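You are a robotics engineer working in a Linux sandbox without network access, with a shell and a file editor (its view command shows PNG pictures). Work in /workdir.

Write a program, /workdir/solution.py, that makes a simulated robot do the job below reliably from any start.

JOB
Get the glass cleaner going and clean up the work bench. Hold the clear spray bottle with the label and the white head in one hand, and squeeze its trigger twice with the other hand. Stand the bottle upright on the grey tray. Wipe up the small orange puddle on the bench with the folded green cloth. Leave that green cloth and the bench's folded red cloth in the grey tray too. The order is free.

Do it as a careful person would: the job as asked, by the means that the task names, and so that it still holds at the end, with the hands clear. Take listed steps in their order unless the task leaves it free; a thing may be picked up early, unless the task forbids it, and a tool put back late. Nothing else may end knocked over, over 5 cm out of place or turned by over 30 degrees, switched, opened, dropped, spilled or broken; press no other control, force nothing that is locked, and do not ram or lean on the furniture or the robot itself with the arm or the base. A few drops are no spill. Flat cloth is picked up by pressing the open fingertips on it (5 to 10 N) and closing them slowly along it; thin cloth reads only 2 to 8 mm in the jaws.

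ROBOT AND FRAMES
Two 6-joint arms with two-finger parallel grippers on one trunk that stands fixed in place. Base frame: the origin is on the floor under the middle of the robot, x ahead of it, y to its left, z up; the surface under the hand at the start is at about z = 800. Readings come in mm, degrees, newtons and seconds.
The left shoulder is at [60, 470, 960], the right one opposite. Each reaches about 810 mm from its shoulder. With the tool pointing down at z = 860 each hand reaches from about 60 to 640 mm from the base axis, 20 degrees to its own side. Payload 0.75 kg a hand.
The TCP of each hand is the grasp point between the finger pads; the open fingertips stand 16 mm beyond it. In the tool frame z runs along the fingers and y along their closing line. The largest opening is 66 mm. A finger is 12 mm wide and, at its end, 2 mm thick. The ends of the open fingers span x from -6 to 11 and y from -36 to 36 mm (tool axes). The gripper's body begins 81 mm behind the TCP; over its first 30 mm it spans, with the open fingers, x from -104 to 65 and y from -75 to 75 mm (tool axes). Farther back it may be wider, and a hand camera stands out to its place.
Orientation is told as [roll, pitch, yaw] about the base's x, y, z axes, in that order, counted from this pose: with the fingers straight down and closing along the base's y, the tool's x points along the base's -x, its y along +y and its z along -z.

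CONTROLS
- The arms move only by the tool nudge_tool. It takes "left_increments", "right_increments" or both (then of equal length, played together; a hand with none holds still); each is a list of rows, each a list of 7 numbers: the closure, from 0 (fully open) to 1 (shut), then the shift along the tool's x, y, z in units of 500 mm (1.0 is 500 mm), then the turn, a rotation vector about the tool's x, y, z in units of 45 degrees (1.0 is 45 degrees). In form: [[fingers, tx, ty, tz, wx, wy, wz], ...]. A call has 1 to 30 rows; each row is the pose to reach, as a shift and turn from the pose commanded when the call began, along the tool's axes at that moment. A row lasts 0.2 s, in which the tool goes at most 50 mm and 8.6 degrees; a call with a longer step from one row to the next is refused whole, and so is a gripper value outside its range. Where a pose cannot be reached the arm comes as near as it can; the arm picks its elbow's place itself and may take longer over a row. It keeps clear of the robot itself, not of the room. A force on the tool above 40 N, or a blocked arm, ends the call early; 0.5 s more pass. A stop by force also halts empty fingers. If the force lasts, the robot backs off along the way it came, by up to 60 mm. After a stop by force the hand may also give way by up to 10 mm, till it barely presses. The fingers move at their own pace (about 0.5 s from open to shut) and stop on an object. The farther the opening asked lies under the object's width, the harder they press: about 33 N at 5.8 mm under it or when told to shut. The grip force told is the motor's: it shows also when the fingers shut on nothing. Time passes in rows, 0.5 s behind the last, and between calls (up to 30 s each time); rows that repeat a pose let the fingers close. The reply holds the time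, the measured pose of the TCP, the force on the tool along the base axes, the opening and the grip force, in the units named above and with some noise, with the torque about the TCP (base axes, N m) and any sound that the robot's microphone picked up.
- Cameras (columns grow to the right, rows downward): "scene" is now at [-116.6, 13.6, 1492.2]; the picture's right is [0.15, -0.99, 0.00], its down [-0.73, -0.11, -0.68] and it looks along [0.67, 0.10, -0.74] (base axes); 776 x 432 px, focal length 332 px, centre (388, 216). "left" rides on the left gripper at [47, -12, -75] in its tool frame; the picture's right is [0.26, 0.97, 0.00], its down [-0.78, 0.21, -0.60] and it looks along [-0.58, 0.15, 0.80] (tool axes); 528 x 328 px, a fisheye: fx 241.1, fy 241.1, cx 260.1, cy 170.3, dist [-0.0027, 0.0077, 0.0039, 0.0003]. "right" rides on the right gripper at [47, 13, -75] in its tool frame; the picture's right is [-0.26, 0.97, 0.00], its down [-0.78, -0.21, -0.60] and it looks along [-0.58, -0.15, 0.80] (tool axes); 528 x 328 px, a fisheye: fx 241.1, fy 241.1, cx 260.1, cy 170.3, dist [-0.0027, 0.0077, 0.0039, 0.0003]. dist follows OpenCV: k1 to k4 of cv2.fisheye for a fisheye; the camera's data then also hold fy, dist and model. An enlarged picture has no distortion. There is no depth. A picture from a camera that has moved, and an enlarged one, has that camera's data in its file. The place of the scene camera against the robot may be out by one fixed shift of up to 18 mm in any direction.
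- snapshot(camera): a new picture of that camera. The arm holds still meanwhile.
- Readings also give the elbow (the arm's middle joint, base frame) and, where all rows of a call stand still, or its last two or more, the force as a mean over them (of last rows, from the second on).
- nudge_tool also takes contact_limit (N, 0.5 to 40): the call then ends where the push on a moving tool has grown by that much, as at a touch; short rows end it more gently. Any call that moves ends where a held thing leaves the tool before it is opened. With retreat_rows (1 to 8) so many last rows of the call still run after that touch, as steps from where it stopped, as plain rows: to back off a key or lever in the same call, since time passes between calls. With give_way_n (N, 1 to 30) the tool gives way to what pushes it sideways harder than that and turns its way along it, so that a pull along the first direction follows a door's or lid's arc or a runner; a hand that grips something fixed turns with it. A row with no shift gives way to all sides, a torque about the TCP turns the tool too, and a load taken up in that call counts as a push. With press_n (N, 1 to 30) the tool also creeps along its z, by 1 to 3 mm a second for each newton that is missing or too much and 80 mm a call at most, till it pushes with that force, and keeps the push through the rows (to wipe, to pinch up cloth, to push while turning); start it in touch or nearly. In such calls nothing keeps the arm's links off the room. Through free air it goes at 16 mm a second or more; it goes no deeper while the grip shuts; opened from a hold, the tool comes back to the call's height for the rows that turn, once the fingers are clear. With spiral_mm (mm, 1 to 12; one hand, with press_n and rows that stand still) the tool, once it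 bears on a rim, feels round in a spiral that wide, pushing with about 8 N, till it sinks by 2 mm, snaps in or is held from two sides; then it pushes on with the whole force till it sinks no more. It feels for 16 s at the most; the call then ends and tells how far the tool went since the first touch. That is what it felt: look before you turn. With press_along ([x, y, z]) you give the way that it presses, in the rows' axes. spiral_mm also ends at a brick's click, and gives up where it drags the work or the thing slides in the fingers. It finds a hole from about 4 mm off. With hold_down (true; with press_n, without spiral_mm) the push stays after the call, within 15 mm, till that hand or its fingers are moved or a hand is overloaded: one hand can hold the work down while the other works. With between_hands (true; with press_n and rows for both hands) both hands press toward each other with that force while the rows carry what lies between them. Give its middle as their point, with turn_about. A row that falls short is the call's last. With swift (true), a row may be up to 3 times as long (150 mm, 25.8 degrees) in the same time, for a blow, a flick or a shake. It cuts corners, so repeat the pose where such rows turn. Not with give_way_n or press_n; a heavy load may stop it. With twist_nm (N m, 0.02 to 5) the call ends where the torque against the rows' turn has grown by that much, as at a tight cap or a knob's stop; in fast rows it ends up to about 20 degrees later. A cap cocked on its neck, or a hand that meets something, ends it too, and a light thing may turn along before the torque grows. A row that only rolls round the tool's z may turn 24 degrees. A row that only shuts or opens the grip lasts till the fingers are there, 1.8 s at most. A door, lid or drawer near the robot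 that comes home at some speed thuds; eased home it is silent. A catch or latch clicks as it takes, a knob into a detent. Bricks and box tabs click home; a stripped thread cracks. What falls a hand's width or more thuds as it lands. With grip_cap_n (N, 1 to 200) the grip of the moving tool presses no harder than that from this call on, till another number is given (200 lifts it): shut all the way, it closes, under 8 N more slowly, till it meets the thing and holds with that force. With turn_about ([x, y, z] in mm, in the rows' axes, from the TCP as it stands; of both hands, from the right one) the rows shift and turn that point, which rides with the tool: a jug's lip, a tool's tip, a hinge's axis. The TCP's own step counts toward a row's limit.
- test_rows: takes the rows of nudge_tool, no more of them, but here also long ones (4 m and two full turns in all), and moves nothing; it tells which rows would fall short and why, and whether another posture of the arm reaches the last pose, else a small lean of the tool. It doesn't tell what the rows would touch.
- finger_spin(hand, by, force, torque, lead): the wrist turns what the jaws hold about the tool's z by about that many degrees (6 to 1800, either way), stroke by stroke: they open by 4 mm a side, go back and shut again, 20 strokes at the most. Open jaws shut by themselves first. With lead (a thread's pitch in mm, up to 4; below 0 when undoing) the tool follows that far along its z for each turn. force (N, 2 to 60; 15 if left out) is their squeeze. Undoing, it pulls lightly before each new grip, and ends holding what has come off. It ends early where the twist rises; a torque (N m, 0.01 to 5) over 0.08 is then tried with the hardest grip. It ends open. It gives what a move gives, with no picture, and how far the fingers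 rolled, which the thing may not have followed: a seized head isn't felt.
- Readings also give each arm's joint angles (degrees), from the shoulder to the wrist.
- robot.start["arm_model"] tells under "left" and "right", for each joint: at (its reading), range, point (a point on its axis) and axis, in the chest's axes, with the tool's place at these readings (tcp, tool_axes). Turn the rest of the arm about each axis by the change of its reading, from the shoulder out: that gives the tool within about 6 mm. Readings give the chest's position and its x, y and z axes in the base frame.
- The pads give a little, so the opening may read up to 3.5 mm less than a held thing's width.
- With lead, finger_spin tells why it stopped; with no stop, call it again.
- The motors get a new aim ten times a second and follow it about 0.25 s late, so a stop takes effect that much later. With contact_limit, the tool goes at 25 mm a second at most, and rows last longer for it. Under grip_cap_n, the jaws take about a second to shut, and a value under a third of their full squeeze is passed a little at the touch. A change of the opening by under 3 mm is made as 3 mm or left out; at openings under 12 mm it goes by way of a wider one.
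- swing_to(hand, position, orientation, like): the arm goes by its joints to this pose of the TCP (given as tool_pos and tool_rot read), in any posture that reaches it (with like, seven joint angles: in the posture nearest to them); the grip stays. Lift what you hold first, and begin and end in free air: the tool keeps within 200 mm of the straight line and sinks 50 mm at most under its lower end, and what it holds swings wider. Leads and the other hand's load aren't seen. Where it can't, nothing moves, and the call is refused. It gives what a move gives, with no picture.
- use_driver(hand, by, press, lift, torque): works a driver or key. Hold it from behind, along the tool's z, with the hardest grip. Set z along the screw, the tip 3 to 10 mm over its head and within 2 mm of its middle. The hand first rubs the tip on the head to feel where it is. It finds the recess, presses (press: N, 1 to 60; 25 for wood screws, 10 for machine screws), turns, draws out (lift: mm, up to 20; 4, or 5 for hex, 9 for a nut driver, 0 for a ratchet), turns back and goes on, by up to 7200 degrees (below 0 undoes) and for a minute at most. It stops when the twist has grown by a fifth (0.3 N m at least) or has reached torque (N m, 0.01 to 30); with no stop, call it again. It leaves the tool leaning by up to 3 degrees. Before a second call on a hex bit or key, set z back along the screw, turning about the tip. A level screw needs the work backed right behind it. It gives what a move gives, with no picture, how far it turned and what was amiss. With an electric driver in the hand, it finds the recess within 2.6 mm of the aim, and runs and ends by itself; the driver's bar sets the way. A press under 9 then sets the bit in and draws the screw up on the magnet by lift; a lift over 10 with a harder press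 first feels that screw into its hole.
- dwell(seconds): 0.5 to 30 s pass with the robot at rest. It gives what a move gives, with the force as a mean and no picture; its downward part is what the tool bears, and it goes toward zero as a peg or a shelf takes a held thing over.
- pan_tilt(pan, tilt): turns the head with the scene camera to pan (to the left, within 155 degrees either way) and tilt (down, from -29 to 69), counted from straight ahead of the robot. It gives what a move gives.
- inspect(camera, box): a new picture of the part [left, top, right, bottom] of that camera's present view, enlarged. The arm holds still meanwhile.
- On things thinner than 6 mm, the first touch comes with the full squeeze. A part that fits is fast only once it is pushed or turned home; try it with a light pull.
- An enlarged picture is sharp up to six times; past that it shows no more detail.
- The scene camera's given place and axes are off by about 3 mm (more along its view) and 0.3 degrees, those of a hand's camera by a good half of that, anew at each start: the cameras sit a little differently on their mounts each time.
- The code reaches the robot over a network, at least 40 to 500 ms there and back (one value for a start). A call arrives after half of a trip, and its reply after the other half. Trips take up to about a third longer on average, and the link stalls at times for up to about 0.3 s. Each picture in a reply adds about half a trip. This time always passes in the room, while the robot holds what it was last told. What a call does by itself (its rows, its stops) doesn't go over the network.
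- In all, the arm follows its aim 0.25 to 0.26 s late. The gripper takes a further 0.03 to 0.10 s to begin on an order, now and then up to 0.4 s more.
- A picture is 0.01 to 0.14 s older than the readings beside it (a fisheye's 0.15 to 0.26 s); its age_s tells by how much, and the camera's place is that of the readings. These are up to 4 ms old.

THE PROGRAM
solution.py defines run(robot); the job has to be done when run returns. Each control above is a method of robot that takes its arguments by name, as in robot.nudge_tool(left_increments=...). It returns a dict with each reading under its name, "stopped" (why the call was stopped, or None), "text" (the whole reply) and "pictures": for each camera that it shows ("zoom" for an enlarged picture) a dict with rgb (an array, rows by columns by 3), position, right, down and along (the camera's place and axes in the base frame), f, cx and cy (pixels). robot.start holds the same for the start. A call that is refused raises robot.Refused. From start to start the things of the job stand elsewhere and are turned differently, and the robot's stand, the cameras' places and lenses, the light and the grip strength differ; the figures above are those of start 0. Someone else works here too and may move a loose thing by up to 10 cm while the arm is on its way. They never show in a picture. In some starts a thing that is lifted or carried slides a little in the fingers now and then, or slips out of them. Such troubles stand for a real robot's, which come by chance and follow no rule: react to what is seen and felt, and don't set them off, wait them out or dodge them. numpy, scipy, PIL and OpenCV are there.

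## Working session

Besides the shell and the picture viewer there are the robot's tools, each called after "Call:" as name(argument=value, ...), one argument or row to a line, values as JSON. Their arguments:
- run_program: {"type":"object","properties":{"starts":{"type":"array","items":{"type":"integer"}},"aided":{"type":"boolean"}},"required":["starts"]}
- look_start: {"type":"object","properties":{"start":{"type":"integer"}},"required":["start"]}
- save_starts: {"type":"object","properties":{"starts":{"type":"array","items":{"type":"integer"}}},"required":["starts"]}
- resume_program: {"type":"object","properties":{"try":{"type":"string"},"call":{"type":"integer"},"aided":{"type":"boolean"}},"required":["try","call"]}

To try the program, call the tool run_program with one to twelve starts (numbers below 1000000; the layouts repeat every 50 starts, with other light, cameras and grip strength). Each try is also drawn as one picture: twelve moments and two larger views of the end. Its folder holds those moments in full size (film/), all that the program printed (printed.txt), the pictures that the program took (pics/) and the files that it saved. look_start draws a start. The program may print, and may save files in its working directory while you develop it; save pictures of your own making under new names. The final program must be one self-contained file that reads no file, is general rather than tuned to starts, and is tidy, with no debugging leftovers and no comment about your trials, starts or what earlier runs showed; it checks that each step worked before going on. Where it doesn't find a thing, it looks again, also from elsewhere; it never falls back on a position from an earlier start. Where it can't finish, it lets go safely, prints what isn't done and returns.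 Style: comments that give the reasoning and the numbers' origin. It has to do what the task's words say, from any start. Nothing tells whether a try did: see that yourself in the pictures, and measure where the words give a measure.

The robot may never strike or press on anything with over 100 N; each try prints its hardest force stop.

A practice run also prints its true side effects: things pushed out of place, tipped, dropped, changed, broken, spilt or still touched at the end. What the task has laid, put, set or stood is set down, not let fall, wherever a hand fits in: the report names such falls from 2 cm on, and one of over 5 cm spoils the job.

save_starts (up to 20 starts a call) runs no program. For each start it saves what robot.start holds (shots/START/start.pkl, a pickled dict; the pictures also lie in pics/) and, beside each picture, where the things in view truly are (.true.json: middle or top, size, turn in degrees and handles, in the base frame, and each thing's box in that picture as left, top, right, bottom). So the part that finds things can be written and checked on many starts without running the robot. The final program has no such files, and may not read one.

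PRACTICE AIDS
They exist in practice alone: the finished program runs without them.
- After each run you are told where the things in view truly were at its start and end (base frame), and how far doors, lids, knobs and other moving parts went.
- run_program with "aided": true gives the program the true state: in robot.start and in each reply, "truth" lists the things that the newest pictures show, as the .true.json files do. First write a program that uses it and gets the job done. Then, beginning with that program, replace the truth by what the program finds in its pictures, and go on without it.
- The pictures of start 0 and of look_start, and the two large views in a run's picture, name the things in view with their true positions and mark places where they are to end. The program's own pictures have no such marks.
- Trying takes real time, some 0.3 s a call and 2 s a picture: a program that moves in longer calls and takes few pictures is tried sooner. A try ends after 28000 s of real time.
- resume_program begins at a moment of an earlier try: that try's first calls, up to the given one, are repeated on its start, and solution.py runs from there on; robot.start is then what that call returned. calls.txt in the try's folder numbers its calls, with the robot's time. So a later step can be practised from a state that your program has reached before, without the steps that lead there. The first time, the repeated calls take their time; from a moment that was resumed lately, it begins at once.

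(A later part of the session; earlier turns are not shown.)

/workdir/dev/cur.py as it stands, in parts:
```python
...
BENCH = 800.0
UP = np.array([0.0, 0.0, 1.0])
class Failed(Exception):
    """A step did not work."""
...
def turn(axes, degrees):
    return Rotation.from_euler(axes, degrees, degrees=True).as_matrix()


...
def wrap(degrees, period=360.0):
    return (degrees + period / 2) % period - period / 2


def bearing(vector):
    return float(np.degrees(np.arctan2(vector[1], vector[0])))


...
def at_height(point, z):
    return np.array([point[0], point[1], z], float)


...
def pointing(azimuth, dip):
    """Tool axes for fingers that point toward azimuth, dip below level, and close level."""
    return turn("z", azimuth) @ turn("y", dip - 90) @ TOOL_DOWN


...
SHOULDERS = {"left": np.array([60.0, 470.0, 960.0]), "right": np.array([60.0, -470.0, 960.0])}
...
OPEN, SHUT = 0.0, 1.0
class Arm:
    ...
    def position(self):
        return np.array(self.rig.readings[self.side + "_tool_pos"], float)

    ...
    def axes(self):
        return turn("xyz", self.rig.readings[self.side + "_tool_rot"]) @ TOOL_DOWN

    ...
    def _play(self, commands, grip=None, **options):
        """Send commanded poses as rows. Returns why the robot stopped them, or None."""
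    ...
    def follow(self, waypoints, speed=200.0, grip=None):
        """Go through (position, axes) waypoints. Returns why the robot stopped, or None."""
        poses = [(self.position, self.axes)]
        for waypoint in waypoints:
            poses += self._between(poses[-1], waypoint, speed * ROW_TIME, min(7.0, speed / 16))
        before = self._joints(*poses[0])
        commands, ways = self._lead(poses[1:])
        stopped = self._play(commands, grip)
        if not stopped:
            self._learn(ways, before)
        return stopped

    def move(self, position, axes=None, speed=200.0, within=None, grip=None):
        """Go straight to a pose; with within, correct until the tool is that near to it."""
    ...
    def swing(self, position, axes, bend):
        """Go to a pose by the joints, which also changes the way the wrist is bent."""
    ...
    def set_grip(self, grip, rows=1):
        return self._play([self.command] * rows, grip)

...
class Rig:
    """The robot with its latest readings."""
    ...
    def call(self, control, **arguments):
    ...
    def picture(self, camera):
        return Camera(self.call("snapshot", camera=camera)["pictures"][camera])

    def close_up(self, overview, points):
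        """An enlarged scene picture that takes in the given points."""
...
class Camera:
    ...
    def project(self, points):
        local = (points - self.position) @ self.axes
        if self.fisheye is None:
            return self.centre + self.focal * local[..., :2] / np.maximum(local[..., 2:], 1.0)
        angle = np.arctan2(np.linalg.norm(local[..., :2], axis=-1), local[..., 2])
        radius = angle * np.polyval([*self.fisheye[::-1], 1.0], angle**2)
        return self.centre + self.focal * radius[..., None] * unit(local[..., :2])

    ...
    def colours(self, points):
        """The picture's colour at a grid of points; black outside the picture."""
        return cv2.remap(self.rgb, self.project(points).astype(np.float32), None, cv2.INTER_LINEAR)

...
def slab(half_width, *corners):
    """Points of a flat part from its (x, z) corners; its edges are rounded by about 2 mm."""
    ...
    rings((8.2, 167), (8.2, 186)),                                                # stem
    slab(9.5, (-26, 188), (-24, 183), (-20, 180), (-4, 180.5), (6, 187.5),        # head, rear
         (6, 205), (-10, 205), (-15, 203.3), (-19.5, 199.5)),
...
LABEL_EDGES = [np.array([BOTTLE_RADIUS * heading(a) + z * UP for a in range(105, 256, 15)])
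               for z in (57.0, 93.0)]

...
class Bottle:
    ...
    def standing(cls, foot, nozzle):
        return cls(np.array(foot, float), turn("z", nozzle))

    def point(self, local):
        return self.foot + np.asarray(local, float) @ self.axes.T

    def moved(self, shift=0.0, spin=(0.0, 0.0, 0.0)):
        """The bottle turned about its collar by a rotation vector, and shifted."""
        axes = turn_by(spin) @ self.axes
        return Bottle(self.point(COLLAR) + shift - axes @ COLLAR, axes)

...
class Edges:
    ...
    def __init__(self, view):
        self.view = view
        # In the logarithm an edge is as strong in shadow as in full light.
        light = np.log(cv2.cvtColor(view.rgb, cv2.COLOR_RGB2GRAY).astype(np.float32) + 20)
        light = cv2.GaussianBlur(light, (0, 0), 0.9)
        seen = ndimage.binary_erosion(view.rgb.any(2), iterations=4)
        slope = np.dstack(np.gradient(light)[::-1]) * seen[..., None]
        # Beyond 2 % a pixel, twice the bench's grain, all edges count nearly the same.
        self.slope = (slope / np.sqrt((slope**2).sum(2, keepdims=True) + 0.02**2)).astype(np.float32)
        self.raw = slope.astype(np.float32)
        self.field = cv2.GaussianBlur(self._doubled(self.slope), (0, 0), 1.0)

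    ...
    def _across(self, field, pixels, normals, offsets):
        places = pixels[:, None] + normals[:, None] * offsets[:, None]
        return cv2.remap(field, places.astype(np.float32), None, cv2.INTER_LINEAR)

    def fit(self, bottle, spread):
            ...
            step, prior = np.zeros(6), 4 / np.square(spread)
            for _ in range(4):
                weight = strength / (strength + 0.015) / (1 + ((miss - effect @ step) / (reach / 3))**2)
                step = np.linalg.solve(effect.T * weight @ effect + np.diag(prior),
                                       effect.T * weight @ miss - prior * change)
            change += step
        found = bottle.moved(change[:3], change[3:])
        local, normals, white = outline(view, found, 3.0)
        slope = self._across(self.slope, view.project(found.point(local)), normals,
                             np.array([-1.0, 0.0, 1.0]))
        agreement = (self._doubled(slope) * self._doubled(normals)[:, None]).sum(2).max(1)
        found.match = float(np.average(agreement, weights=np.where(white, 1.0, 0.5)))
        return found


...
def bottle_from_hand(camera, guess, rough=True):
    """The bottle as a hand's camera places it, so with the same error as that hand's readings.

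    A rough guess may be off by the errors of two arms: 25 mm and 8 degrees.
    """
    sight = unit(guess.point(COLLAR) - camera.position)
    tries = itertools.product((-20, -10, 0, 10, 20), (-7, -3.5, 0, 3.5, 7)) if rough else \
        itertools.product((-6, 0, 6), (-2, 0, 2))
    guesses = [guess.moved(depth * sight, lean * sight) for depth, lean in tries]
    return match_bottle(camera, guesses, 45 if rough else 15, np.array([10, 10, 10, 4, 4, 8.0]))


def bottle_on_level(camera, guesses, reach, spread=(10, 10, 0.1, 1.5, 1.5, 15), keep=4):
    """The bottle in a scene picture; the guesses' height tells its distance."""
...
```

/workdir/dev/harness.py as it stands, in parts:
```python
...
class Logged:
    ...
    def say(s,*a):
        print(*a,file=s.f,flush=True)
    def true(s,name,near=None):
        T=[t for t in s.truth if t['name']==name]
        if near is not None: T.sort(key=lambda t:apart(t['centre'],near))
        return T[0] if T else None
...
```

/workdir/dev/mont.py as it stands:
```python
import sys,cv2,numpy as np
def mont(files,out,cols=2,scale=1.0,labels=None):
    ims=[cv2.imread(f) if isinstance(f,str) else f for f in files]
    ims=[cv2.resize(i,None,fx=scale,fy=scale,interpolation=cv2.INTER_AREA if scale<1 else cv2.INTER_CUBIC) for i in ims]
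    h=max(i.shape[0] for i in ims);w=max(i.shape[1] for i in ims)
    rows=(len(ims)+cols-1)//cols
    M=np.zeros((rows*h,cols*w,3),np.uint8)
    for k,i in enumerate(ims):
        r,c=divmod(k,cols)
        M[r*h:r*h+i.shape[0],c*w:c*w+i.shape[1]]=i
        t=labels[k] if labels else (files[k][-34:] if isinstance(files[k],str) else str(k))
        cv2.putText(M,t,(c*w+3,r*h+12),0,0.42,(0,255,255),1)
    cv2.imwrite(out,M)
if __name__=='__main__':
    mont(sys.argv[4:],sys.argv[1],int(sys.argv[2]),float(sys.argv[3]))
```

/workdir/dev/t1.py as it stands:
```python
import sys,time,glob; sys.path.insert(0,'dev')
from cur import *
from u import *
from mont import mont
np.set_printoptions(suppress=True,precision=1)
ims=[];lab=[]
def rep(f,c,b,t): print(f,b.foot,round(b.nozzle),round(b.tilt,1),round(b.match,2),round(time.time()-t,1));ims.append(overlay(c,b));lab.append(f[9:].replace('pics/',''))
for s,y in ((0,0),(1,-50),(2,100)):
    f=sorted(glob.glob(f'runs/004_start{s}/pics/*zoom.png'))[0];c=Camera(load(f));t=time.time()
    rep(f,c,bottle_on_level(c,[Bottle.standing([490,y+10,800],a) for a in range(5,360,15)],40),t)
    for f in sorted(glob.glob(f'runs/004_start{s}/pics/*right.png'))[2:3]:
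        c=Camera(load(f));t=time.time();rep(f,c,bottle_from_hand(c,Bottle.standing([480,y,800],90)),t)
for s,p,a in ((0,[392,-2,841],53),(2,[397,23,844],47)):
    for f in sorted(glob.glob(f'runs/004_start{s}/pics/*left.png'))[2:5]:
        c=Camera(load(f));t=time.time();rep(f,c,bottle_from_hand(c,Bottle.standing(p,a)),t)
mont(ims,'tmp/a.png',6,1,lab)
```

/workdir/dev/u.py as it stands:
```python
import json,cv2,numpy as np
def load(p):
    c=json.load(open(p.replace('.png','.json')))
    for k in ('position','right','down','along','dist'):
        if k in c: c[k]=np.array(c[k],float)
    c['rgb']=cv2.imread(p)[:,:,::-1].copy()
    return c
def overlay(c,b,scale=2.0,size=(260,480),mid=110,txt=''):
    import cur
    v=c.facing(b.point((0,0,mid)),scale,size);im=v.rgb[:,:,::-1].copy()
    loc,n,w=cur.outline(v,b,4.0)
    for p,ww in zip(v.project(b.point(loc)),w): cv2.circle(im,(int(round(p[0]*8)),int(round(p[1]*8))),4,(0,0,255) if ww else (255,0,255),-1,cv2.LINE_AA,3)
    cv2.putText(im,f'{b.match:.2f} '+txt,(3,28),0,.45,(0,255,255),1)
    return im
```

View /workdir/tmp/a.png

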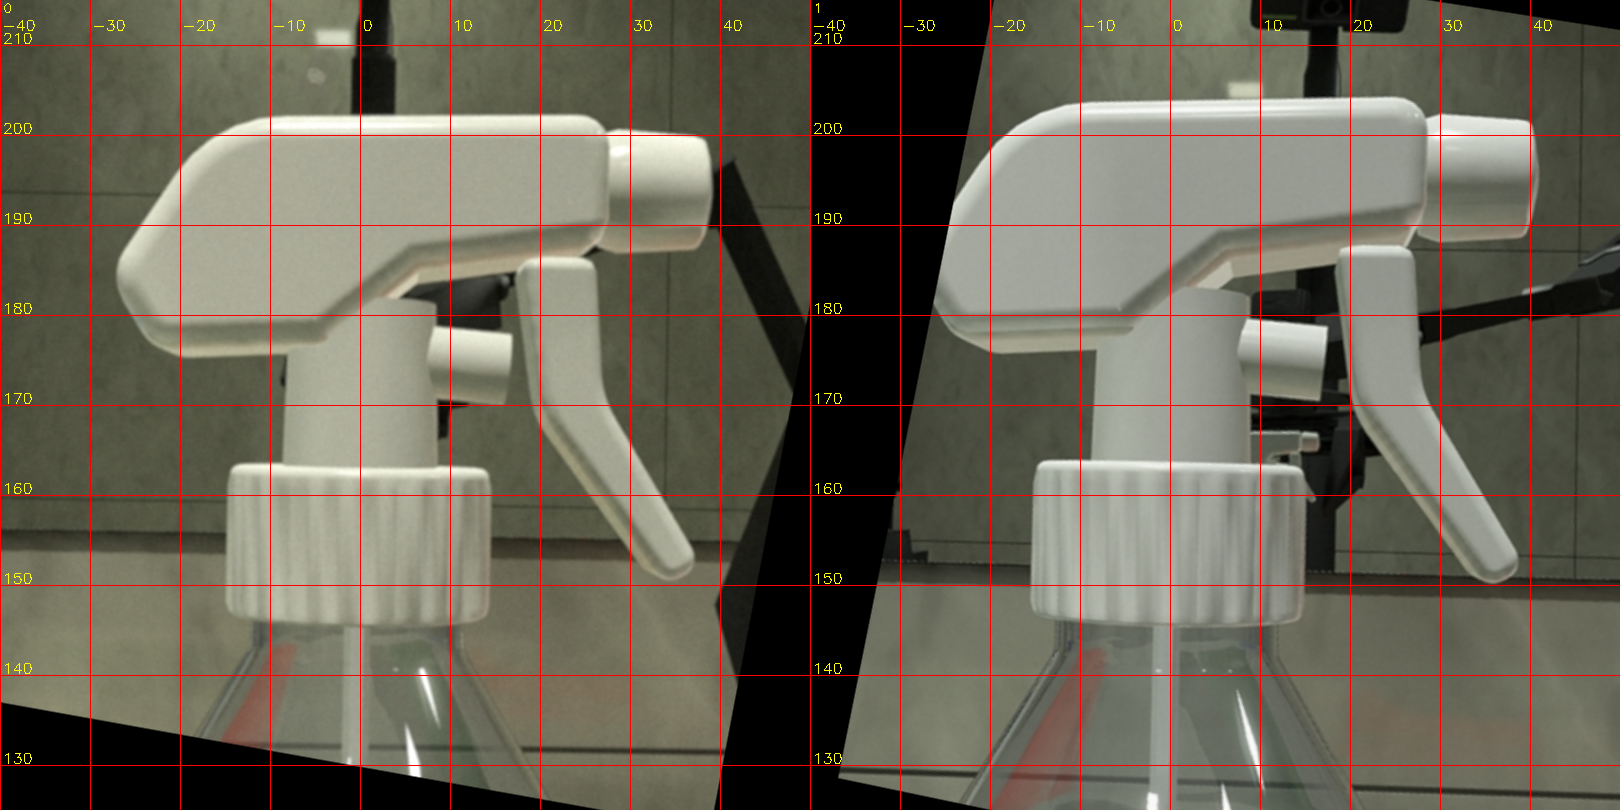

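```bash
cd /workdir; sed -i "s|f=f'runs/004_start{s}/pics/006_zoom.png'|f=sorted(glob.glob(f'runs/004_start{s}/pics/*zoom.png'))[0]|" dev/t1.py; python3 dev/t1.py
```

```text
runs/004_start0/pics/006_zoom.png [463.8  -1.7 800.1] 85 2.1 0.57 0.3
runs/004_start0/pics/013_right.png [490.1  -1.7 803.8] 89 1.9 0.58 0.3
runs/004_start1/pics/006_zoom.png [460.7 -50.  800. ] 85 1.0 0.62 0.2
runs/004_start1/pics/012_right.png [456.8 -43.4 806.1] 91 3.5 0.31 0.3
runs/004_start2/pics/005_zoom.png [467.3 100.  800. ] 87 1.0 0.62 0.2
runs/004_start2/pics/011_right.png [472.5  99.8 792.4] 89 2.4 0.6 0.3
runs/004_start0/pics/034_left.png [399.5   7.2 841. ] 60 1.0 0.55 0.3
runs/004_start0/pics/037_left.png [393.9  10.7 840.1] 58 1.6 0.58 0.4
runs/004_start0/pics/039_left.png [401.8   4.6 840. ] 54 5.2 0.58 0.3
runs/004_start2/pics/033_left.png [408.3  28.8 836.5] 56 4.2 0.57 0.3
runs/004_start2/pics/038_left.png [399.3  36.  836.5] 52 5.2 0.57 0.3
runs/004_start2/pics/041_left.png [413.8  28.  836.4] 48 5.4 0.5 0.3
```

View /workdir/tmp/a.png

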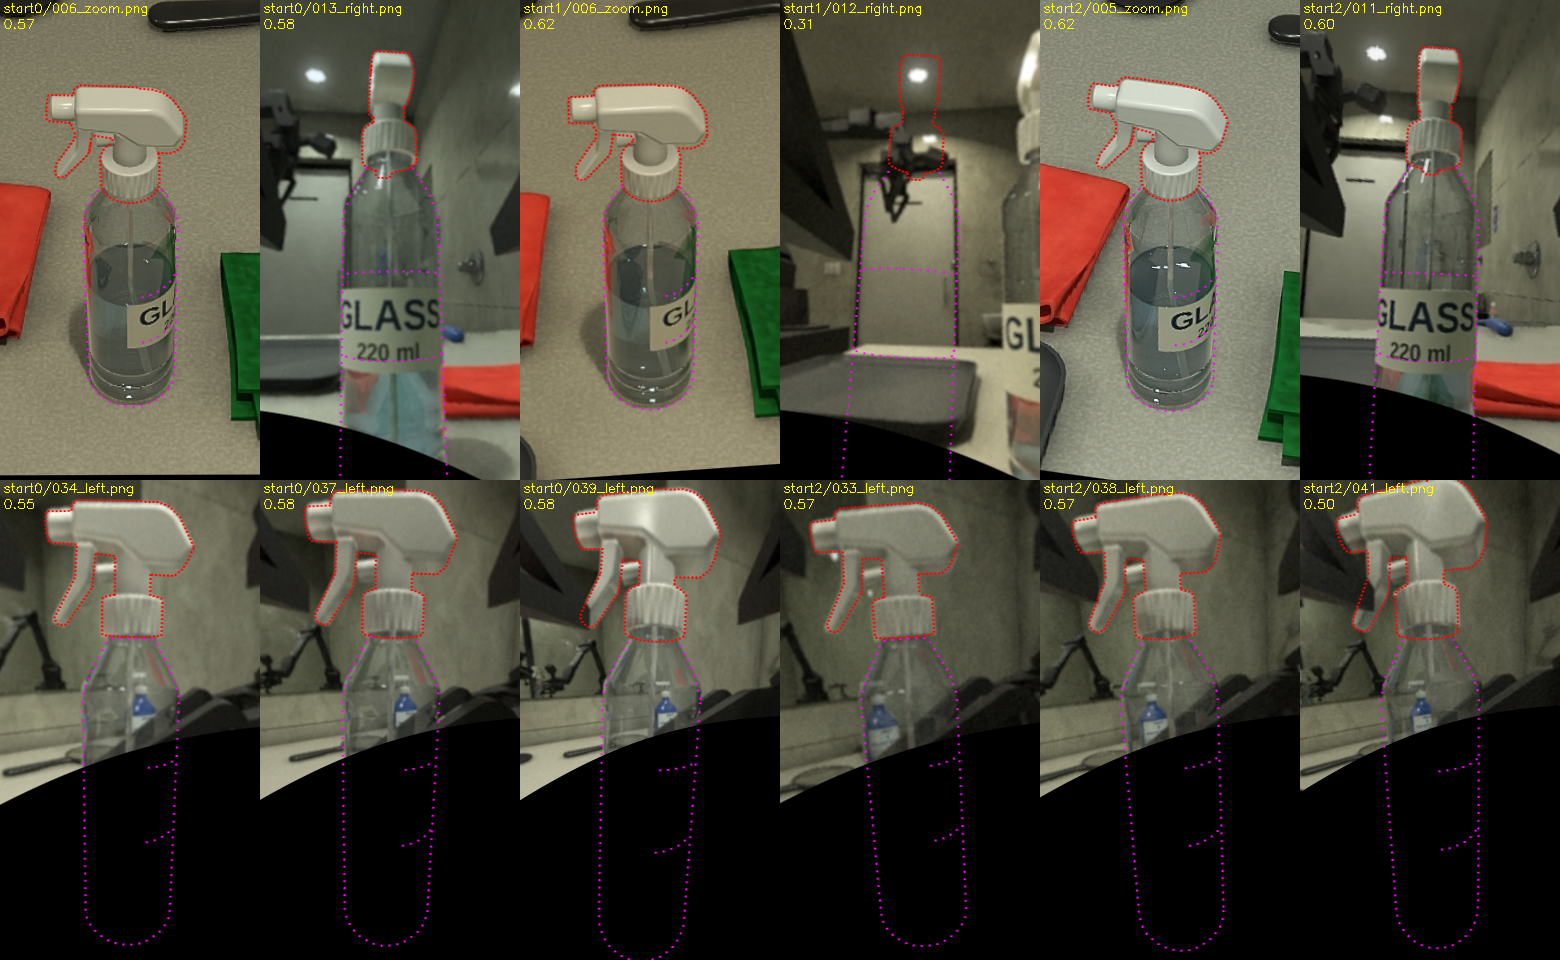

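```bash
cd /workdir
python3 - <<'E'
s=open('src/p4_bottle.py').read()
s=s.replace("(57.0, 93.0)","(52.5, 85.5)").replace("slab(9.5,","slab(8.7,")
s=s.replace('''        seen = ndimage.binary_erosion(view.rgb.any(2), iterations=4)
''','''        self.seen = seen = cv2.erode(view.rgb.any(2).astype(np.uint8), np.ones((9, 9), np.uint8))
''')
s=s.replace('''        slope = self._across(self.slope, view.project(found.point(local)), normals,
                             np.array([-1.0, 0.0, 1.0]))
''','''        pixels, offsets = view.project(found.point(local)), np.array([-1.0, 0.0, 1.0])
        slope = self._across(self.slope, pixels, normals, offsets)
''')
s=s.replace('''        found.match = float(np.average(agreement, weights=np.where(white, 1.0, 0.5)))
''','''        weights = np.where(white, 1.0, 0.5)
        in_view = weights @ self._across(self.seen, pixels, normals, offsets).min(1)
        found.match = float(weights @ agreement / max(in_view, 0.5 * weights.sum()))
''')
s=s.replace('''    A rough guess may be off by the errors of two arms: 25 mm and 8 degrees.''','''    A rough guess may be off by the errors of two arms together: 30 mm and 12 degrees.''')
s=s.replace('''itertools.product((-20, -10, 0, 10, 20), (-7, -3.5, 0, 3.5, 7)) if rough''','''itertools.product(range(-36, 37, 12), range(-15, 16, 3)) if rough''')
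s=s.replace("45 if rough else 15","80 if rough else 20")
open('src/p4_bottle.py','w').write(s)

s=open('src/p2_motion.py').read()
s=s.replace('''        stopped = self._play(commands, grip)
        if not stopped:''','''        # The repeated row lets the arm settle: a hand camera's picture is 0.26 s old.
        stopped = self._play(commands + commands[-1:], grip)
        if not stopped:''')
open('src/p2_motion.py','w').write(s)
E
cat > src/p5_bench.py <<'E'

# ------------------------------------------------------ the bench from above

# A map of all the bench that the hands can reach, x down its rows and y along its columns.
# The mirror and the shelf, which show other red and green cloths, lie outside it.
CELL = 2.0
GRID = np.stack(np.meshgrid(np.arange(130, 790, CELL), np.arange(-620, 620, CELL), [0.0],
                            indexing="ij"), -1)[:, :, 0]
CLOTH_TOP = BENCH + 13
TRAY_RIM, TRAY_FLOOR = BENCH + 16, BENCH + 3
TRAY_HALF, TRAY_CORNER = np.array([127.5, 102.5]), 26.0


def on_map(layer, points, outside=0.0):
    """A map layer's values at points."""
    cells = (np.asarray(points, float)[..., :2] - GRID[0, 0, :2]) / CELL
    values = ndimage.map_coordinates(layer, cells.reshape(-1, 2).T, order=0, cval=outside)
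    return values.reshape(cells.shape[:-1])


def distance_to(mask):
    """Each cell's distance from the mask, in mm."""
    return ndimage.distance_transform_edt(~mask) * CELL if mask.any() else np.full(mask.shape, 1e3)


def largest_patch(mask, least_area):
    labels, count = ndimage.label(ndimage.binary_opening(mask))
    sizes = np.bincount(labels.ravel())[1:] * CELL**2
    return labels == 1 + sizes.argmax() if count and sizes.max() >= least_area else None


def is_cloth(rgb, colour):
    """Both cloths are so saturated that no colour cast, nor the olive pad, comes near."""
    r, g, b = np.moveaxis(rgb.astype(np.float32), -1, 0)
    if colour == "green":
        return (g > 1.5 * r + 4) & (g > 1.35 * b + 4)
    return (r > 1.9 * g + 6) & (r > 1.9 * b + 6)


@dataclass
class Patch:
    """A flat thing on the map."""
    mask: np.ndarray

    @property
    def points(self):
        return GRID[self.mask]

    @property
    def middle(self):
        return self.points.mean(0)

    @property
    def area(self):
        return self.mask.sum() * CELL**2

    @property
    def long_side(self):
        """The azimuth of the longer side of the rectangle round it."""
        _, size, angle = cv2.minAreaRect(self.points[:, :2].astype(np.float32))
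        return angle if size[0] > size[1] else angle + 90


@dataclass
class Tray:
    middle: np.ndarray
    azimuth: float

    def inset(self, points):
        """How far inside the tray's outer edge points lie; negative outside it."""
        local = np.abs((points - self.middle) @ turn("z", self.azimuth))[..., :2]
        over = local - TRAY_HALF + TRAY_CORNER
        return TRAY_CORNER - np.linalg.norm(np.maximum(over, 0), axis=-1) - np.minimum(over.max(-1), 0)


class BenchView:
    """What a scene picture shows on the bench."""

    def __init__(self, camera):
        self.camera = camera
        self.raised = camera.colours(GRID + CLOTH_TOP * UP)
        level = cv2.GaussianBlur(camera.colours(GRID + BENCH * UP).astype(np.float32), (0, 0), 1)
        # The bare bench fills most of the view; colours are taken relative to it.
        light = level.sum(2)
        self.bench_colour = np.median(level[light >= np.median(light[light > 0])], axis=0)
        self.tone = (level + 1) / self.bench_colour
        self.grey = self.tone.max(2) < 1.3 * self.tone.min(2)

    def cloth(self, colour):
        """All pieces of the cloth: the bottle or the other cloth may cut it in two."""
        mask = ndimage.binary_opening(is_cloth(self.raised, colour), iterations=2)
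        whole = largest_patch(ndimage.binary_dilation(mask, iterations=15), 1)
        return Patch(mask & whole) if whole is not None and (mask & whole).sum() > 100 else None

    def orange(self, redness=1.17):
        """Orange cells. The puddle's red is 1.3 times its green, its green 1.5 times its blue."""
        r, g, b = np.moveaxis(self.tone, -1, 0)
        near_red = ndimage.binary_dilation(r > 1.9 * g, iterations=3)
        return (r > redness * g) & (g > redness * b) & (g > 0.2) & ~near_red & self.top()

    def puddle(self):
        mask = largest_patch(self.orange(), 150)
        return None if mask is None else Patch(mask)

    def top(self):
        """The bench's top, with what lies on it."""
        bright = largest_patch(self.grey & (self.tone.mean(2) > 0.7), 1)
        hull = cv2.convexHull(cv2.findNonZero(bright.astype(np.uint8)))
        return cv2.fillConvexPoly(np.zeros(bright.shape, np.uint8), hull, 1) > 0

    def bare(self):
        """Where the top is bare. An arm's shadow leaves it 0.4 of its light."""
        return self.top() & ~ndimage.binary_opening(~self.grey | (self.tone.mean(2) < 0.3),
                                                    iterations=2)

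    def tray(self):
        """The tray, as the outline of its size along which the picture darkens inward."""
        rgb = self.camera.colours(GRID + TRAY_RIM * UP)
        light = np.log(cv2.GaussianBlur(rgb.mean(2), (0, 0), 1.2) + 10)
        slope = np.dstack(np.gradient(light))
        slope = (slope / np.sqrt((slope**2).sum(2, keepdims=True) + 0.1**2)).astype(np.float32)
        cloth = is_cloth(rgb, "green") | is_cloth(rgb, "red")
        slope[ndimage.binary_dilation(cloth | ~rgb.any(2), iterations=3)] = 0
        half = int(170 / CELL)
        slope = np.pad(slope, ((half, half), (half, half), (0, 0)))
        square = GRID[:2 * half + 1, :2 * half + 1]

        def matched(azimuth):
            inset = Tray(square[half, half], azimuth).inset(square)
            template = np.dstack(np.gradient(-np.clip(inset, -CELL, CELL))).astype(np.float32)
            scores = cv2.matchTemplate(slope, template, cv2.TM_CCORR)
            _, best, _, (column, row) = cv2.minMaxLoc(scores)
            return best / np.linalg.norm(template, axis=2).sum(), azimuth, row, column

        rough = max(map(matched, range(0, 180, 4)))[1]
        score, azimuth, row, column = max(map(matched, range(rough - 2, rough + 3)))
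        tray = Tray(GRID[row, column], azimuth)
        dark = (rgb / self.bench_colour).mean(2) < 0.65
        return tray if score > 0.35 and (dark | cloth)[tray.inset(GRID) > 8].mean() > 0.75 else None

    def white_spots(self, z, count=6):
        """Places on level z where something of the head's size is paler than its surroundings."""
        pale = np.log(self.camera.colours(GRID + z * UP).min(2).astype(np.float32) + 10)
        pale = cv2.GaussianBlur(pale, (0, 0), 3 / CELL)
        shape = cv2.getStructuringElement(cv2.MORPH_ELLIPSE, (int(70 / CELL),) * 2)
        # Dark things count as bench, else the gaps between them would stand out.
        ground = np.log(0.7 * self.bench_colour.min() + 10)
        lift = cv2.morphologyEx(np.maximum(pale, ground), cv2.MORPH_TOPHAT, shape)
        lift = cv2.GaussianBlur(lift, (0, 0), 6 / CELL)
        peaks = (lift == ndimage.maximum_filter(lift, int(70 / CELL))) & (lift > 0.03)
        return (GRID[peaks] + z * UP)[np.argsort(-lift[peaks])[:count]]

    def standing_bottle(self):
        """The likeliest upright bottle, to be confirmed in a close-up, or None."""
        found = [bottle_on_level(self.camera, [Bottle.standing(at_height(spot, BENCH), nozzle)
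                                               for nozzle in range(0, 360, 15)], 30, keep=2)
                 for spot in self.white_spots(BENCH + 197)]
        return max(found, key=lambda bottle: bottle.match, default=None)


def cloth_offset(camera, cloth, colour):
    """How far from its place on the map a hand's camera sees the cloth, or None.

    The fingers hide part of it, so the visible cloth and bench are matched to its whole shape.
    """
    rgb = camera.colours(GRID + CLOTH_TOP * UP)
    near = np.linalg.norm(GRID - at_height(camera.position, 0), axis=2) < 220
    seen = is_cloth(rgb, colour) & near
    bench = (rgb.min(2) > 0.5 * np.percentile(camera.rgb.min(2), 95)) & near & ~seen
    evidence = seen.astype(np.float32) - bench
    reach = int(130 / CELL)
    scores = cv2.matchTemplate(np.pad(evidence, reach), cloth.mask.astype(np.float32), cv2.TM_CCORR)
    if scores.max() < 0.25 * cloth.mask.sum():
        return None
    # The middle of the best matches, as an error in height makes the shape too large or small.
    return np.r_[(np.argwhere(scores > 0.97 * scores.max()).mean(0) - reach) * CELL, 0.0]

E
cat src/p[0-5]*.py > dev/cur.py; python3 dev/t1.py; cat > dev/e4.py <<'E'
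PARK={'left':np.array([250,520,1080.]),'right':np.array([250,-470,1080.])}
def run(robot):
    L=Logged(robot);rig=Rig(L);l,r=rig.left,rig.right
    fits=[]
    def tb(t=''):
        x=L.true('labelled spray bottle');y=L.true('labelled spray trigger')
        L.say('   TRUE',t,x and (x['centre'],x['yaw'],x['tilt']),y and y['now'])
    def note(t,c,g,b):
        L.say('  fit',t,b.foot,round(b.nozzle),round(b.tilt,1),round(b.match,2))
        fits.append((t,c.__dict__,g.__dict__,b.__dict__));_pickle.dump(fits,open('fits.pkl','wb'))
    for a in (l,r): a.follow([(at_height(a.position,1080),a.axes),(PARK[a.side],pointing(0,90))],240)
    rig.call('pan_tilt',pan=0,tilt=50);ov=rig.picture('scene')
    v=BenchView(rig.close_up(ov,[[200,450,800],[200,-450,800],[700,0,1010]]))
    b=v.standing_bottle();tray=v.tray();note('wide',v.camera,b,b);L.say(tray,L.true('tray'))
    c=rig.close_up(ov,[b.foot+[-60,70,0],b.foot+[60,-70,215]]);g=b
    b=bottle_on_level(c,[Bottle.standing(b.foot,a) for a in range(0,360,15)],20);note('close',c,g,b)
    def close_in(a,b,local,axes,dists,yaw):
        noz=b.nozzle
        for i,d in enumerate(dists):
            if i<3:
                A=b.axes if yaw else b.axes@turn('z',wrap(noz-b.nozzle));R=A@axes
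            P=b.point(local)
            if i==0: a.swing(at_height(P-150*R[:,2],1070),R,-1)
            a.move(P-d*R[:,2],R,180 if i==0 else 60,within=None if i==0 else 3)
            c=rig.picture(a.side);g=b;b=bottle_from_hand(c,g,i==0);note(a.side+str(d),c,g,b)
            L.say('    off',a.axes.T@(b.point(local)-a.position))
            if b.match<.4:
                if d>0: raise Failed('lost')
                b=g
        return b
    b=close_in(r,b,(4,0,68),pointing(5,20),(110,65,38,0),False);tb()
    r.set_grip(SHUT,3);tb('grip')
    c=rig.picture('right');g=b;b2=bottle_from_hand(c,g,False);note('held',c,g,b2)
    inh=(r.axes.T@(b.foot-r.position),r.axes.T@b.axes)
    r.move(r.position+25*UP,turn('z',-25)@r.axes,60,within=4);tb('lifted')
    b=Bottle(r.position+r.axes@inh[0],r.axes@inh[1])
    b=close_in(l,b,(10.8,-1,162.5),pointing(-90,15),(100,60,32,0),True);tb()
    p=l.position
    for i in range(2):
        l.move(p-6.5*b.axes[:,0],speed=10,grip=SHUT);l.set_grip(SHUT);rig.picture('left');tb('squeezed');L.say(r.position,r.width)
        l.move(p,speed=15,grip=OPEN);l.set_grip(OPEN);tb('open')
        c=rig.picture('left');g=b;b=bottle_from_hand(c,g,False);note('after',c,g,b);L.say('    off',l.axes.T@(b.point((10.8,-1,162.5))-l.position))
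    back=l.position-110*l.axes[:,2]
    l.follow([(back,l.axes),(at_height(back,1080),l.axes)],150);l.swing(PARK['left'],pointing(0,90),1)
    ok=tray.inset(GRID)>56;pts=GRID[ok];spot=pts[np.linalg.norm(pts-at_height(SHOULDERS['right'],0),axis=1).argmin()]
    az=bearing(spot-SHOULDERS['right'])+15;R=turn('z',az-bearing(r.axes[:,2]))@r.axes;z=r.position[2]+17
    r.follow([(at_height(r.position,z),r.axes),(at_height(spot,z),R)],80);tb('over');L.say('spot',spot)
    g=Bottle(r.position+r.axes@inh[0],r.axes@inh[1]);c=rig.picture('right');note('held2',c,g,bottle_from_hand(c,g,False))
    g=Bottle.standing(at_height(spot,842),g.nozzle);c=rig.close_up(ov,[g.foot+[-60,70,0],g.foot+[60,-70,215]])
    note('overtray',c,g,bottle_on_level(c,[g.moved(0,(0,0,a)) for a in (-12,0,12)],45,(10,10,.1,5,5,10)))
    r.move(r.position-55*UP,speed=40);tb('down');r.set_grip(OPEN,4);tb('open')
    back=r.position-90*r.axes[:,2];r.move(back,speed=50);rig.picture('scene');tb('end')
E
cat dev/cur.py dev/harness.py dev/e4.py > solution.py
```

```text
runs/004_start0/pics/006_zoom.png [464.1  -1.8 800.1] 87 1.8 0.66 0.3
runs/004_start0/pics/013_right.png [489.7  -3.7 803.9] 91 1.3 0.7 0.8
runs/004_start1/pics/006_zoom.png [460.7 -50.1 800. ] 87 0.7 0.68 0.2
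runs/004_start1/pics/012_right.png [480.  -27.9 770.3] 88 14.0 0.37 0.7
runs/004_start2/pics/005_zoom.png [467.2 100.3 800. ] 88 0.8 0.71 0.3
runs/004_start2/pics/011_right.png [472.4  98.6 792.5] 92 2.5 0.72 0.7
runs/004_start0/pics/034_left.png [399.2   7.6 840.9] 60 1.1 0.65 0.7
runs/004_start0/pics/037_left.png [395.2   9.8 840.1] 58 1.3 0.69 0.9
runs/004_start0/pics/039_left.png [403.9   3.3 839.8] 53 4.4 0.71 0.9
runs/004_start2/pics/033_left.png [406.5  31.1 836.3] 55 4.1 0.67 0.8
runs/004_start2/pics/038_left.png [400.7  36.5 836. ] 52 4.4 0.7 0.9
runs/004_start2/pics/041_left.png [411.7  26.1 837.2] 48 6.0 0.64 0.9
```

Call:
run_program(
  starts=[1,3,5,19],
  aided=true,
)

```text
start 1: the program crashed; ended at 17 s after 9 calls; force stops 0; side effects: none; picture: runs/007_start1/film.png
truly, at the start (base frame, mm): labelled spray bottle middle [480.0, -50.0, 882.0], turned -90.0 degrees; labelled spray trigger middle [480.0, -25.0, 974.0], turned to -0.0 degrees (shut 0.0, open 22.0); tray middle [347.0, 148.0, 808.0], turned -94.0 degrees; cleaning cloth middle [504.0, -203.0, 809.0], its own corners [[445.0, -104.0, 802.0], [444.0, -120.0, 807.0], [429.0, -119.0, 810.0], [454.0, -108.0, 816.0]], 29% lying open; cleaning cloth middle [569.0, 69.0, 806.0], its own corners [[516.0, 141.0, 802.0], [512.0, 130.0, 802.0], [512.0, 132.0, 806.0], [521.0, 139.0, 807.0]], 27% lying open; labelled spray head middle [480.0, -44.0, 906.0], turned -90.0 degrees; top left drawer middle [440.0, 335.0, 667.0], slid to 0.0 (shut 0.0, open 400.0)
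truly, at the end (base frame, mm): labelled spray bottle middle [480.0, -50.0, 882.0], turned -90.0 degrees; labelled spray trigger middle [480.0, -25.0, 974.0], turned to -0.0 degrees (shut 0.0, open 22.0); tray middle [347.0, 148.0, 808.0], turned -94.0 degrees; cleaning cloth middle [504.0, -203.0, 809.0], its own corners [[445.0, -104.0, 802.0], [444.0, -120.0, 807.0], [429.0, -119.0, 810.0], [454.0, -108.0, 816.0]], 29% lying open; cleaning cloth middle [569.0, 69.0, 806.0], its own corners [[516.0, 141.0, 802.0], [512.0, 130.0, 802.0], [512.0, 132.0, 806.0], [521.0, 139.0, 807.0]], 27% lying open; labelled spray head middle [480.0, -44.0, 906.0], turned -90.0 degrees; hand mirror middle [810.0, -180.0, 806.0], turned -86.0 degrees
truly, parts that move: labelled spray trigger turns from 0 (shut) to 22 (open) degrees: -0 at the start, -0 to -0 on the way, -0 at the end; top left drawer slides from 0 (shut) to 400 (open) mm: 0 at the start, 0 to 0 on the way, 0 at the end
Traceback (most recent call last):
  File "solution.py", line 838, in run
    b=close_in(r,b,(4,0,68),pointing(5,20),(110,65,38,0),False);tb()
  File "solution.py", line 835, in close_in
    if d>0: raise Failed('lost')
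            ^^^^^^^^^^^^^^^^^^^^
<run_path>.Failed: lost

start 3: the program ran to its end; ended at 85 s after 56 calls; force stops 0; side effects: none; picture: runs/007_start3/film.png
truly, at the start (base frame, mm): labelled spray bottle middle [480.0, 100.0, 882.0], turned -90.0 degrees; labelled spray trigger middle [480.0, 125.0, 974.0], turned to -0.0 degrees (shut 0.0, open 22.0); tray middle [334.0, 257.0, 808.0], turned 2.0 degrees; cleaning cloth middle [504.0, -53.0, 809.0], its own corners [[445.0, 46.0, 802.0], [444.0, 30.0, 807.0], [429.0, 31.0, 810.0], [454.0, 42.0, 816.0]], 29% lying open; cleaning cloth middle [569.0, 219.0, 806.0], its own corners [[516.0, 291.0, 802.0], [512.0, 280.0, 802.0], [512.0, 282.0, 806.0], [521.0, 289.0, 807.0]], 27% lying open; labelled spray head middle [480.0, 106.0, 906.0], turned -90.0 degrees
truly, at the end (base frame, mm): labelled spray bottle middle [246.0, 206.0, 886.0], turned -92.0 degrees; labelled spray trigger middle [247.0, 231.0, 978.0], turned to -0.0 degrees (shut 0.0, open 22.0); tray middle [334.0, 257.0, 808.0], turned 2.0 degrees; cleaning cloth middle [504.0, -53.0, 809.0], its own corners [[445.0, 46.0, 802.0], [444.0, 30.0, 807.0], [429.0, 31.0, 810.0], [454.0, 42.0, 816.0]], 29% lying open; cleaning cloth middle [569.0, 219.0, 806.0], its own corners [[516.0, 291.0, 802.0], [512.0, 280.0, 802.0], [512.0, 282.0, 806.0], [521.0, 289.0, 807.0]], 27% lying open; labelled spray head middle [246.0, 212.0, 910.0], turned -92.0 degrees
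truly, parts that move: labelled spray trigger turns from 0 (shut) to 22 (open) degrees: -0 at the start, -0 to 22 on the way, -0 at the end; top left drawer slides from 0 (shut) to 400 (open) mm: 0 at the start, 0 to 0 on the way, 0 at the end; left cupboard door turns from 0 (shut) to 95 (open) degrees: 0 at the start, 0 to 0 on the way, 0 at the end

start 5: the program ran to its end; ended at 78 s after 50 calls; force stops 0; side effects: none; picture: runs/007_start5/film.png
truly, at the start (base frame, mm): labelled spray bottle middle [480.0, -50.0, 882.0], turned -90.0 degrees; labelled spray trigger middle [480.0, -25.0, 974.0], turned to -0.0 degrees (shut 0.0, open 22.0); tray middle [375.0, 148.0, 808.0], turned -91.0 degrees; cleaning cloth middle [504.0, -203.0, 809.0], its own corners [[445.0, -104.0, 802.0], [444.0, -120.0, 807.0], [429.0, -119.0, 810.0], [454.0, -108.0, 816.0]], 29% lying open; cleaning cloth middle [569.0, 69.0, 806.0], its own corners [[516.0, 141.0, 802.0], [512.0, 130.0, 802.0], [512.0, 132.0, 806.0], [521.0, 139.0, 807.0]], 27% lying open; labelled spray head middle [480.0, -44.0, 906.0], turned -90.0 degrees; top left drawer middle [440.0, 335.0, 667.0], slid to 0.0 (shut 0.0, open 400.0)
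truly, at the end (base frame, mm): labelled spray bottle middle [321.0, 66.0, 886.0], turned -101.0 degrees; labelled spray trigger middle [326.0, 90.0, 978.0], turned to -0.0 degrees (shut 0.0, open 22.0); tray middle [375.0, 148.0, 808.0], turned -91.0 degrees; cleaning cloth middle [504.0, -203.0, 809.0], its own corners [[445.0, -104.0, 802.0], [444.0, -120.0, 807.0], [429.0, -119.0, 810.0], [454.0, -108.0, 816.0]], 29% lying open; cleaning cloth middle [569.0, 69.0, 806.0], its own corners [[516.0, 141.0, 802.0], [512.0, 130.0, 802.0], [512.0, 132.0, 806.0], [521.0, 139.0, 807.0]], 27% lying open; labelled spray head middle [322.0, 71.0, 910.0], turned -101.0 degrees; top left drawer middle [440.0, 335.0, 667.0], slid to 0.0 (shut 0.0, open 400.0)
truly, parts that move: labelled spray trigger turns from 0 (shut) to 22 (open) degrees: -0 at the start, -0 to 22 on the way, -0 at the end; top left drawer slides from 0 (shut) to 400 (open) mm: 0 at the start, 0 to 0 on the way, 0 at the end; hand wash bottle pump slides from 0 (shut) to 13 (open) mm: -0 at the start, -0 to -0 on the way, -0 at the end; left cupboard door turns from 0 (shut) to 95 (open) degrees: 0 at the start, 0 to 0 on the way, 0 at the end

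start 19: the program ran to its end; ended at 78 s after 55 calls; force stops 0; side effects: none; picture: runs/007_start19/film.png
truly, at the start (base frame, mm): labelled spray bottle middle [480.0, 50.0, 882.0], turned -90.0 degrees; labelled spray trigger middle [480.0, 75.0, 974.0], turned to -0.0 degrees (shut 0.0, open 22.0); tray middle [368.0, 312.0, 808.0], turned 91.0 degrees; cleaning cloth middle [504.0, -103.0, 809.0], its own corners [[445.0, -4.0, 802.0], [444.0, -20.0, 807.0], [429.0, -19.0, 810.0], [454.0, -8.0, 816.0]], 29% lying open; cleaning cloth middle [569.0, 169.0, 806.0], its own corners [[516.0, 241.0, 802.0], [512.0, 230.0, 802.0], [512.0, 232.0, 806.0], [521.0, 239.0, 807.0]], 27% lying open; labelled spray head middle [480.0, 56.0, 906.0], turned -90.0 degrees; worn scouring pad middle [640.0, -685.0, 805.0]; top right drawer middle [440.0, -535.0, 667.0], slid to 0.0 (shut 0.0, open 400.0); cleaning cloth middle [642.0, -463.0, 802.0], its own corners [[482.0, -318.0, 801.0], [497.0, -600.0, 801.0], [783.0, -596.0, 804.0], [770.0, -314.0, 801.0]], 100% lying open
truly, at the end (base frame, mm): labelled spray bottle middle [308.0, 226.0, 886.0], turned -101.0 degrees; labelled spray trigger middle [312.0, 250.0, 978.0], turned to -0.0 degrees (shut 0.0, open 22.0); tray middle [368.0, 312.0, 808.0], turned 91.0 degrees; cleaning cloth middle [504.0, -103.0, 809.0], its own corners [[445.0, -4.0, 802.0], [444.0, -20.0, 807.0], [429.0, -19.0, 810.0], [454.0, -8.0, 816.0]], 29% lying open; cleaning cloth middle [569.0, 169.0, 806.0], its own corners [[516.0, 241.0, 802.0], [512.0, 230.0, 802.0], [512.0, 232.0, 806.0], [521.0, 239.0, 807.0]], 27% lying open; labelled spray head middle [309.0, 232.0, 910.0], turned -101.0 degrees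; top left drawer middle [440.0, 435.0, 667.0], slid to 0.0 (shut 0.0, open 400.0)
truly, parts that move: labelled spray trigger turns from 0 (shut) to 22 (open) degrees: -0 at the start, -0 to 22 on the way, -0 at the end; top right drawer slides from 0 (shut) to 400 (open) mm: 0 at the start, 0 to 0 on the way, 0 at the end; hand wash bottle pump slides from 0 (shut) to 13 (open) mm: -0 at the start, -0 to -0 on the way, -0 at the end; top left drawer slides from 0 (shut) to 400 (open) mm: 0 at the start, 0 to 0 on the way, 0 at the end
```

```bash
cd /workdir; cut -c1-170 runs/007_start1/dev.txt | grep -v -e inspect -e snapsho
```

```text
  #1 nudge_t  t3.2 r3 L13 [247.5, 523.4, 1078.5] [-1, 0, 0] F[10, 1, 5] w66.0  
  #2 nudge_t  t6.4 r2 R12 [248.0, -470.8, 1080.4] [0, -1, 0] F[10, 2, 6] w66.0  
  #3 pan_til  t7.6 r1  
  fit wide [464.9 -49.9 800.1] 87 1.8 0.63
Tray(middle=array([328., 144.,   0.]), azimuth=86) {'name': 'tray', 'centre': [347.0, 148.0, 808.0], 'size': [255.0, 205.0, 16.0], 'yaw': -94.0, 'tilt': 0, 'foot_top_z': 
  fit close [460.8 -50.  800.1] 87 0.7 0.7
  #7 swing_t  t15.1 r4 R0 [462.6, -186.5, 1064.2] [0, -69, 92] F[-16, -3, -2] w66.0  
  #8 nudge_t  t17.0 r2 R6 [460.4, -148.4, 904.4] [-1, -70, 93] F[3, 0, 5] w66.0  
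  fit right110 [535.9 -64.4 799.7] 84 2.3 0.39
    off [  5.4 -76.3  91.9]
```

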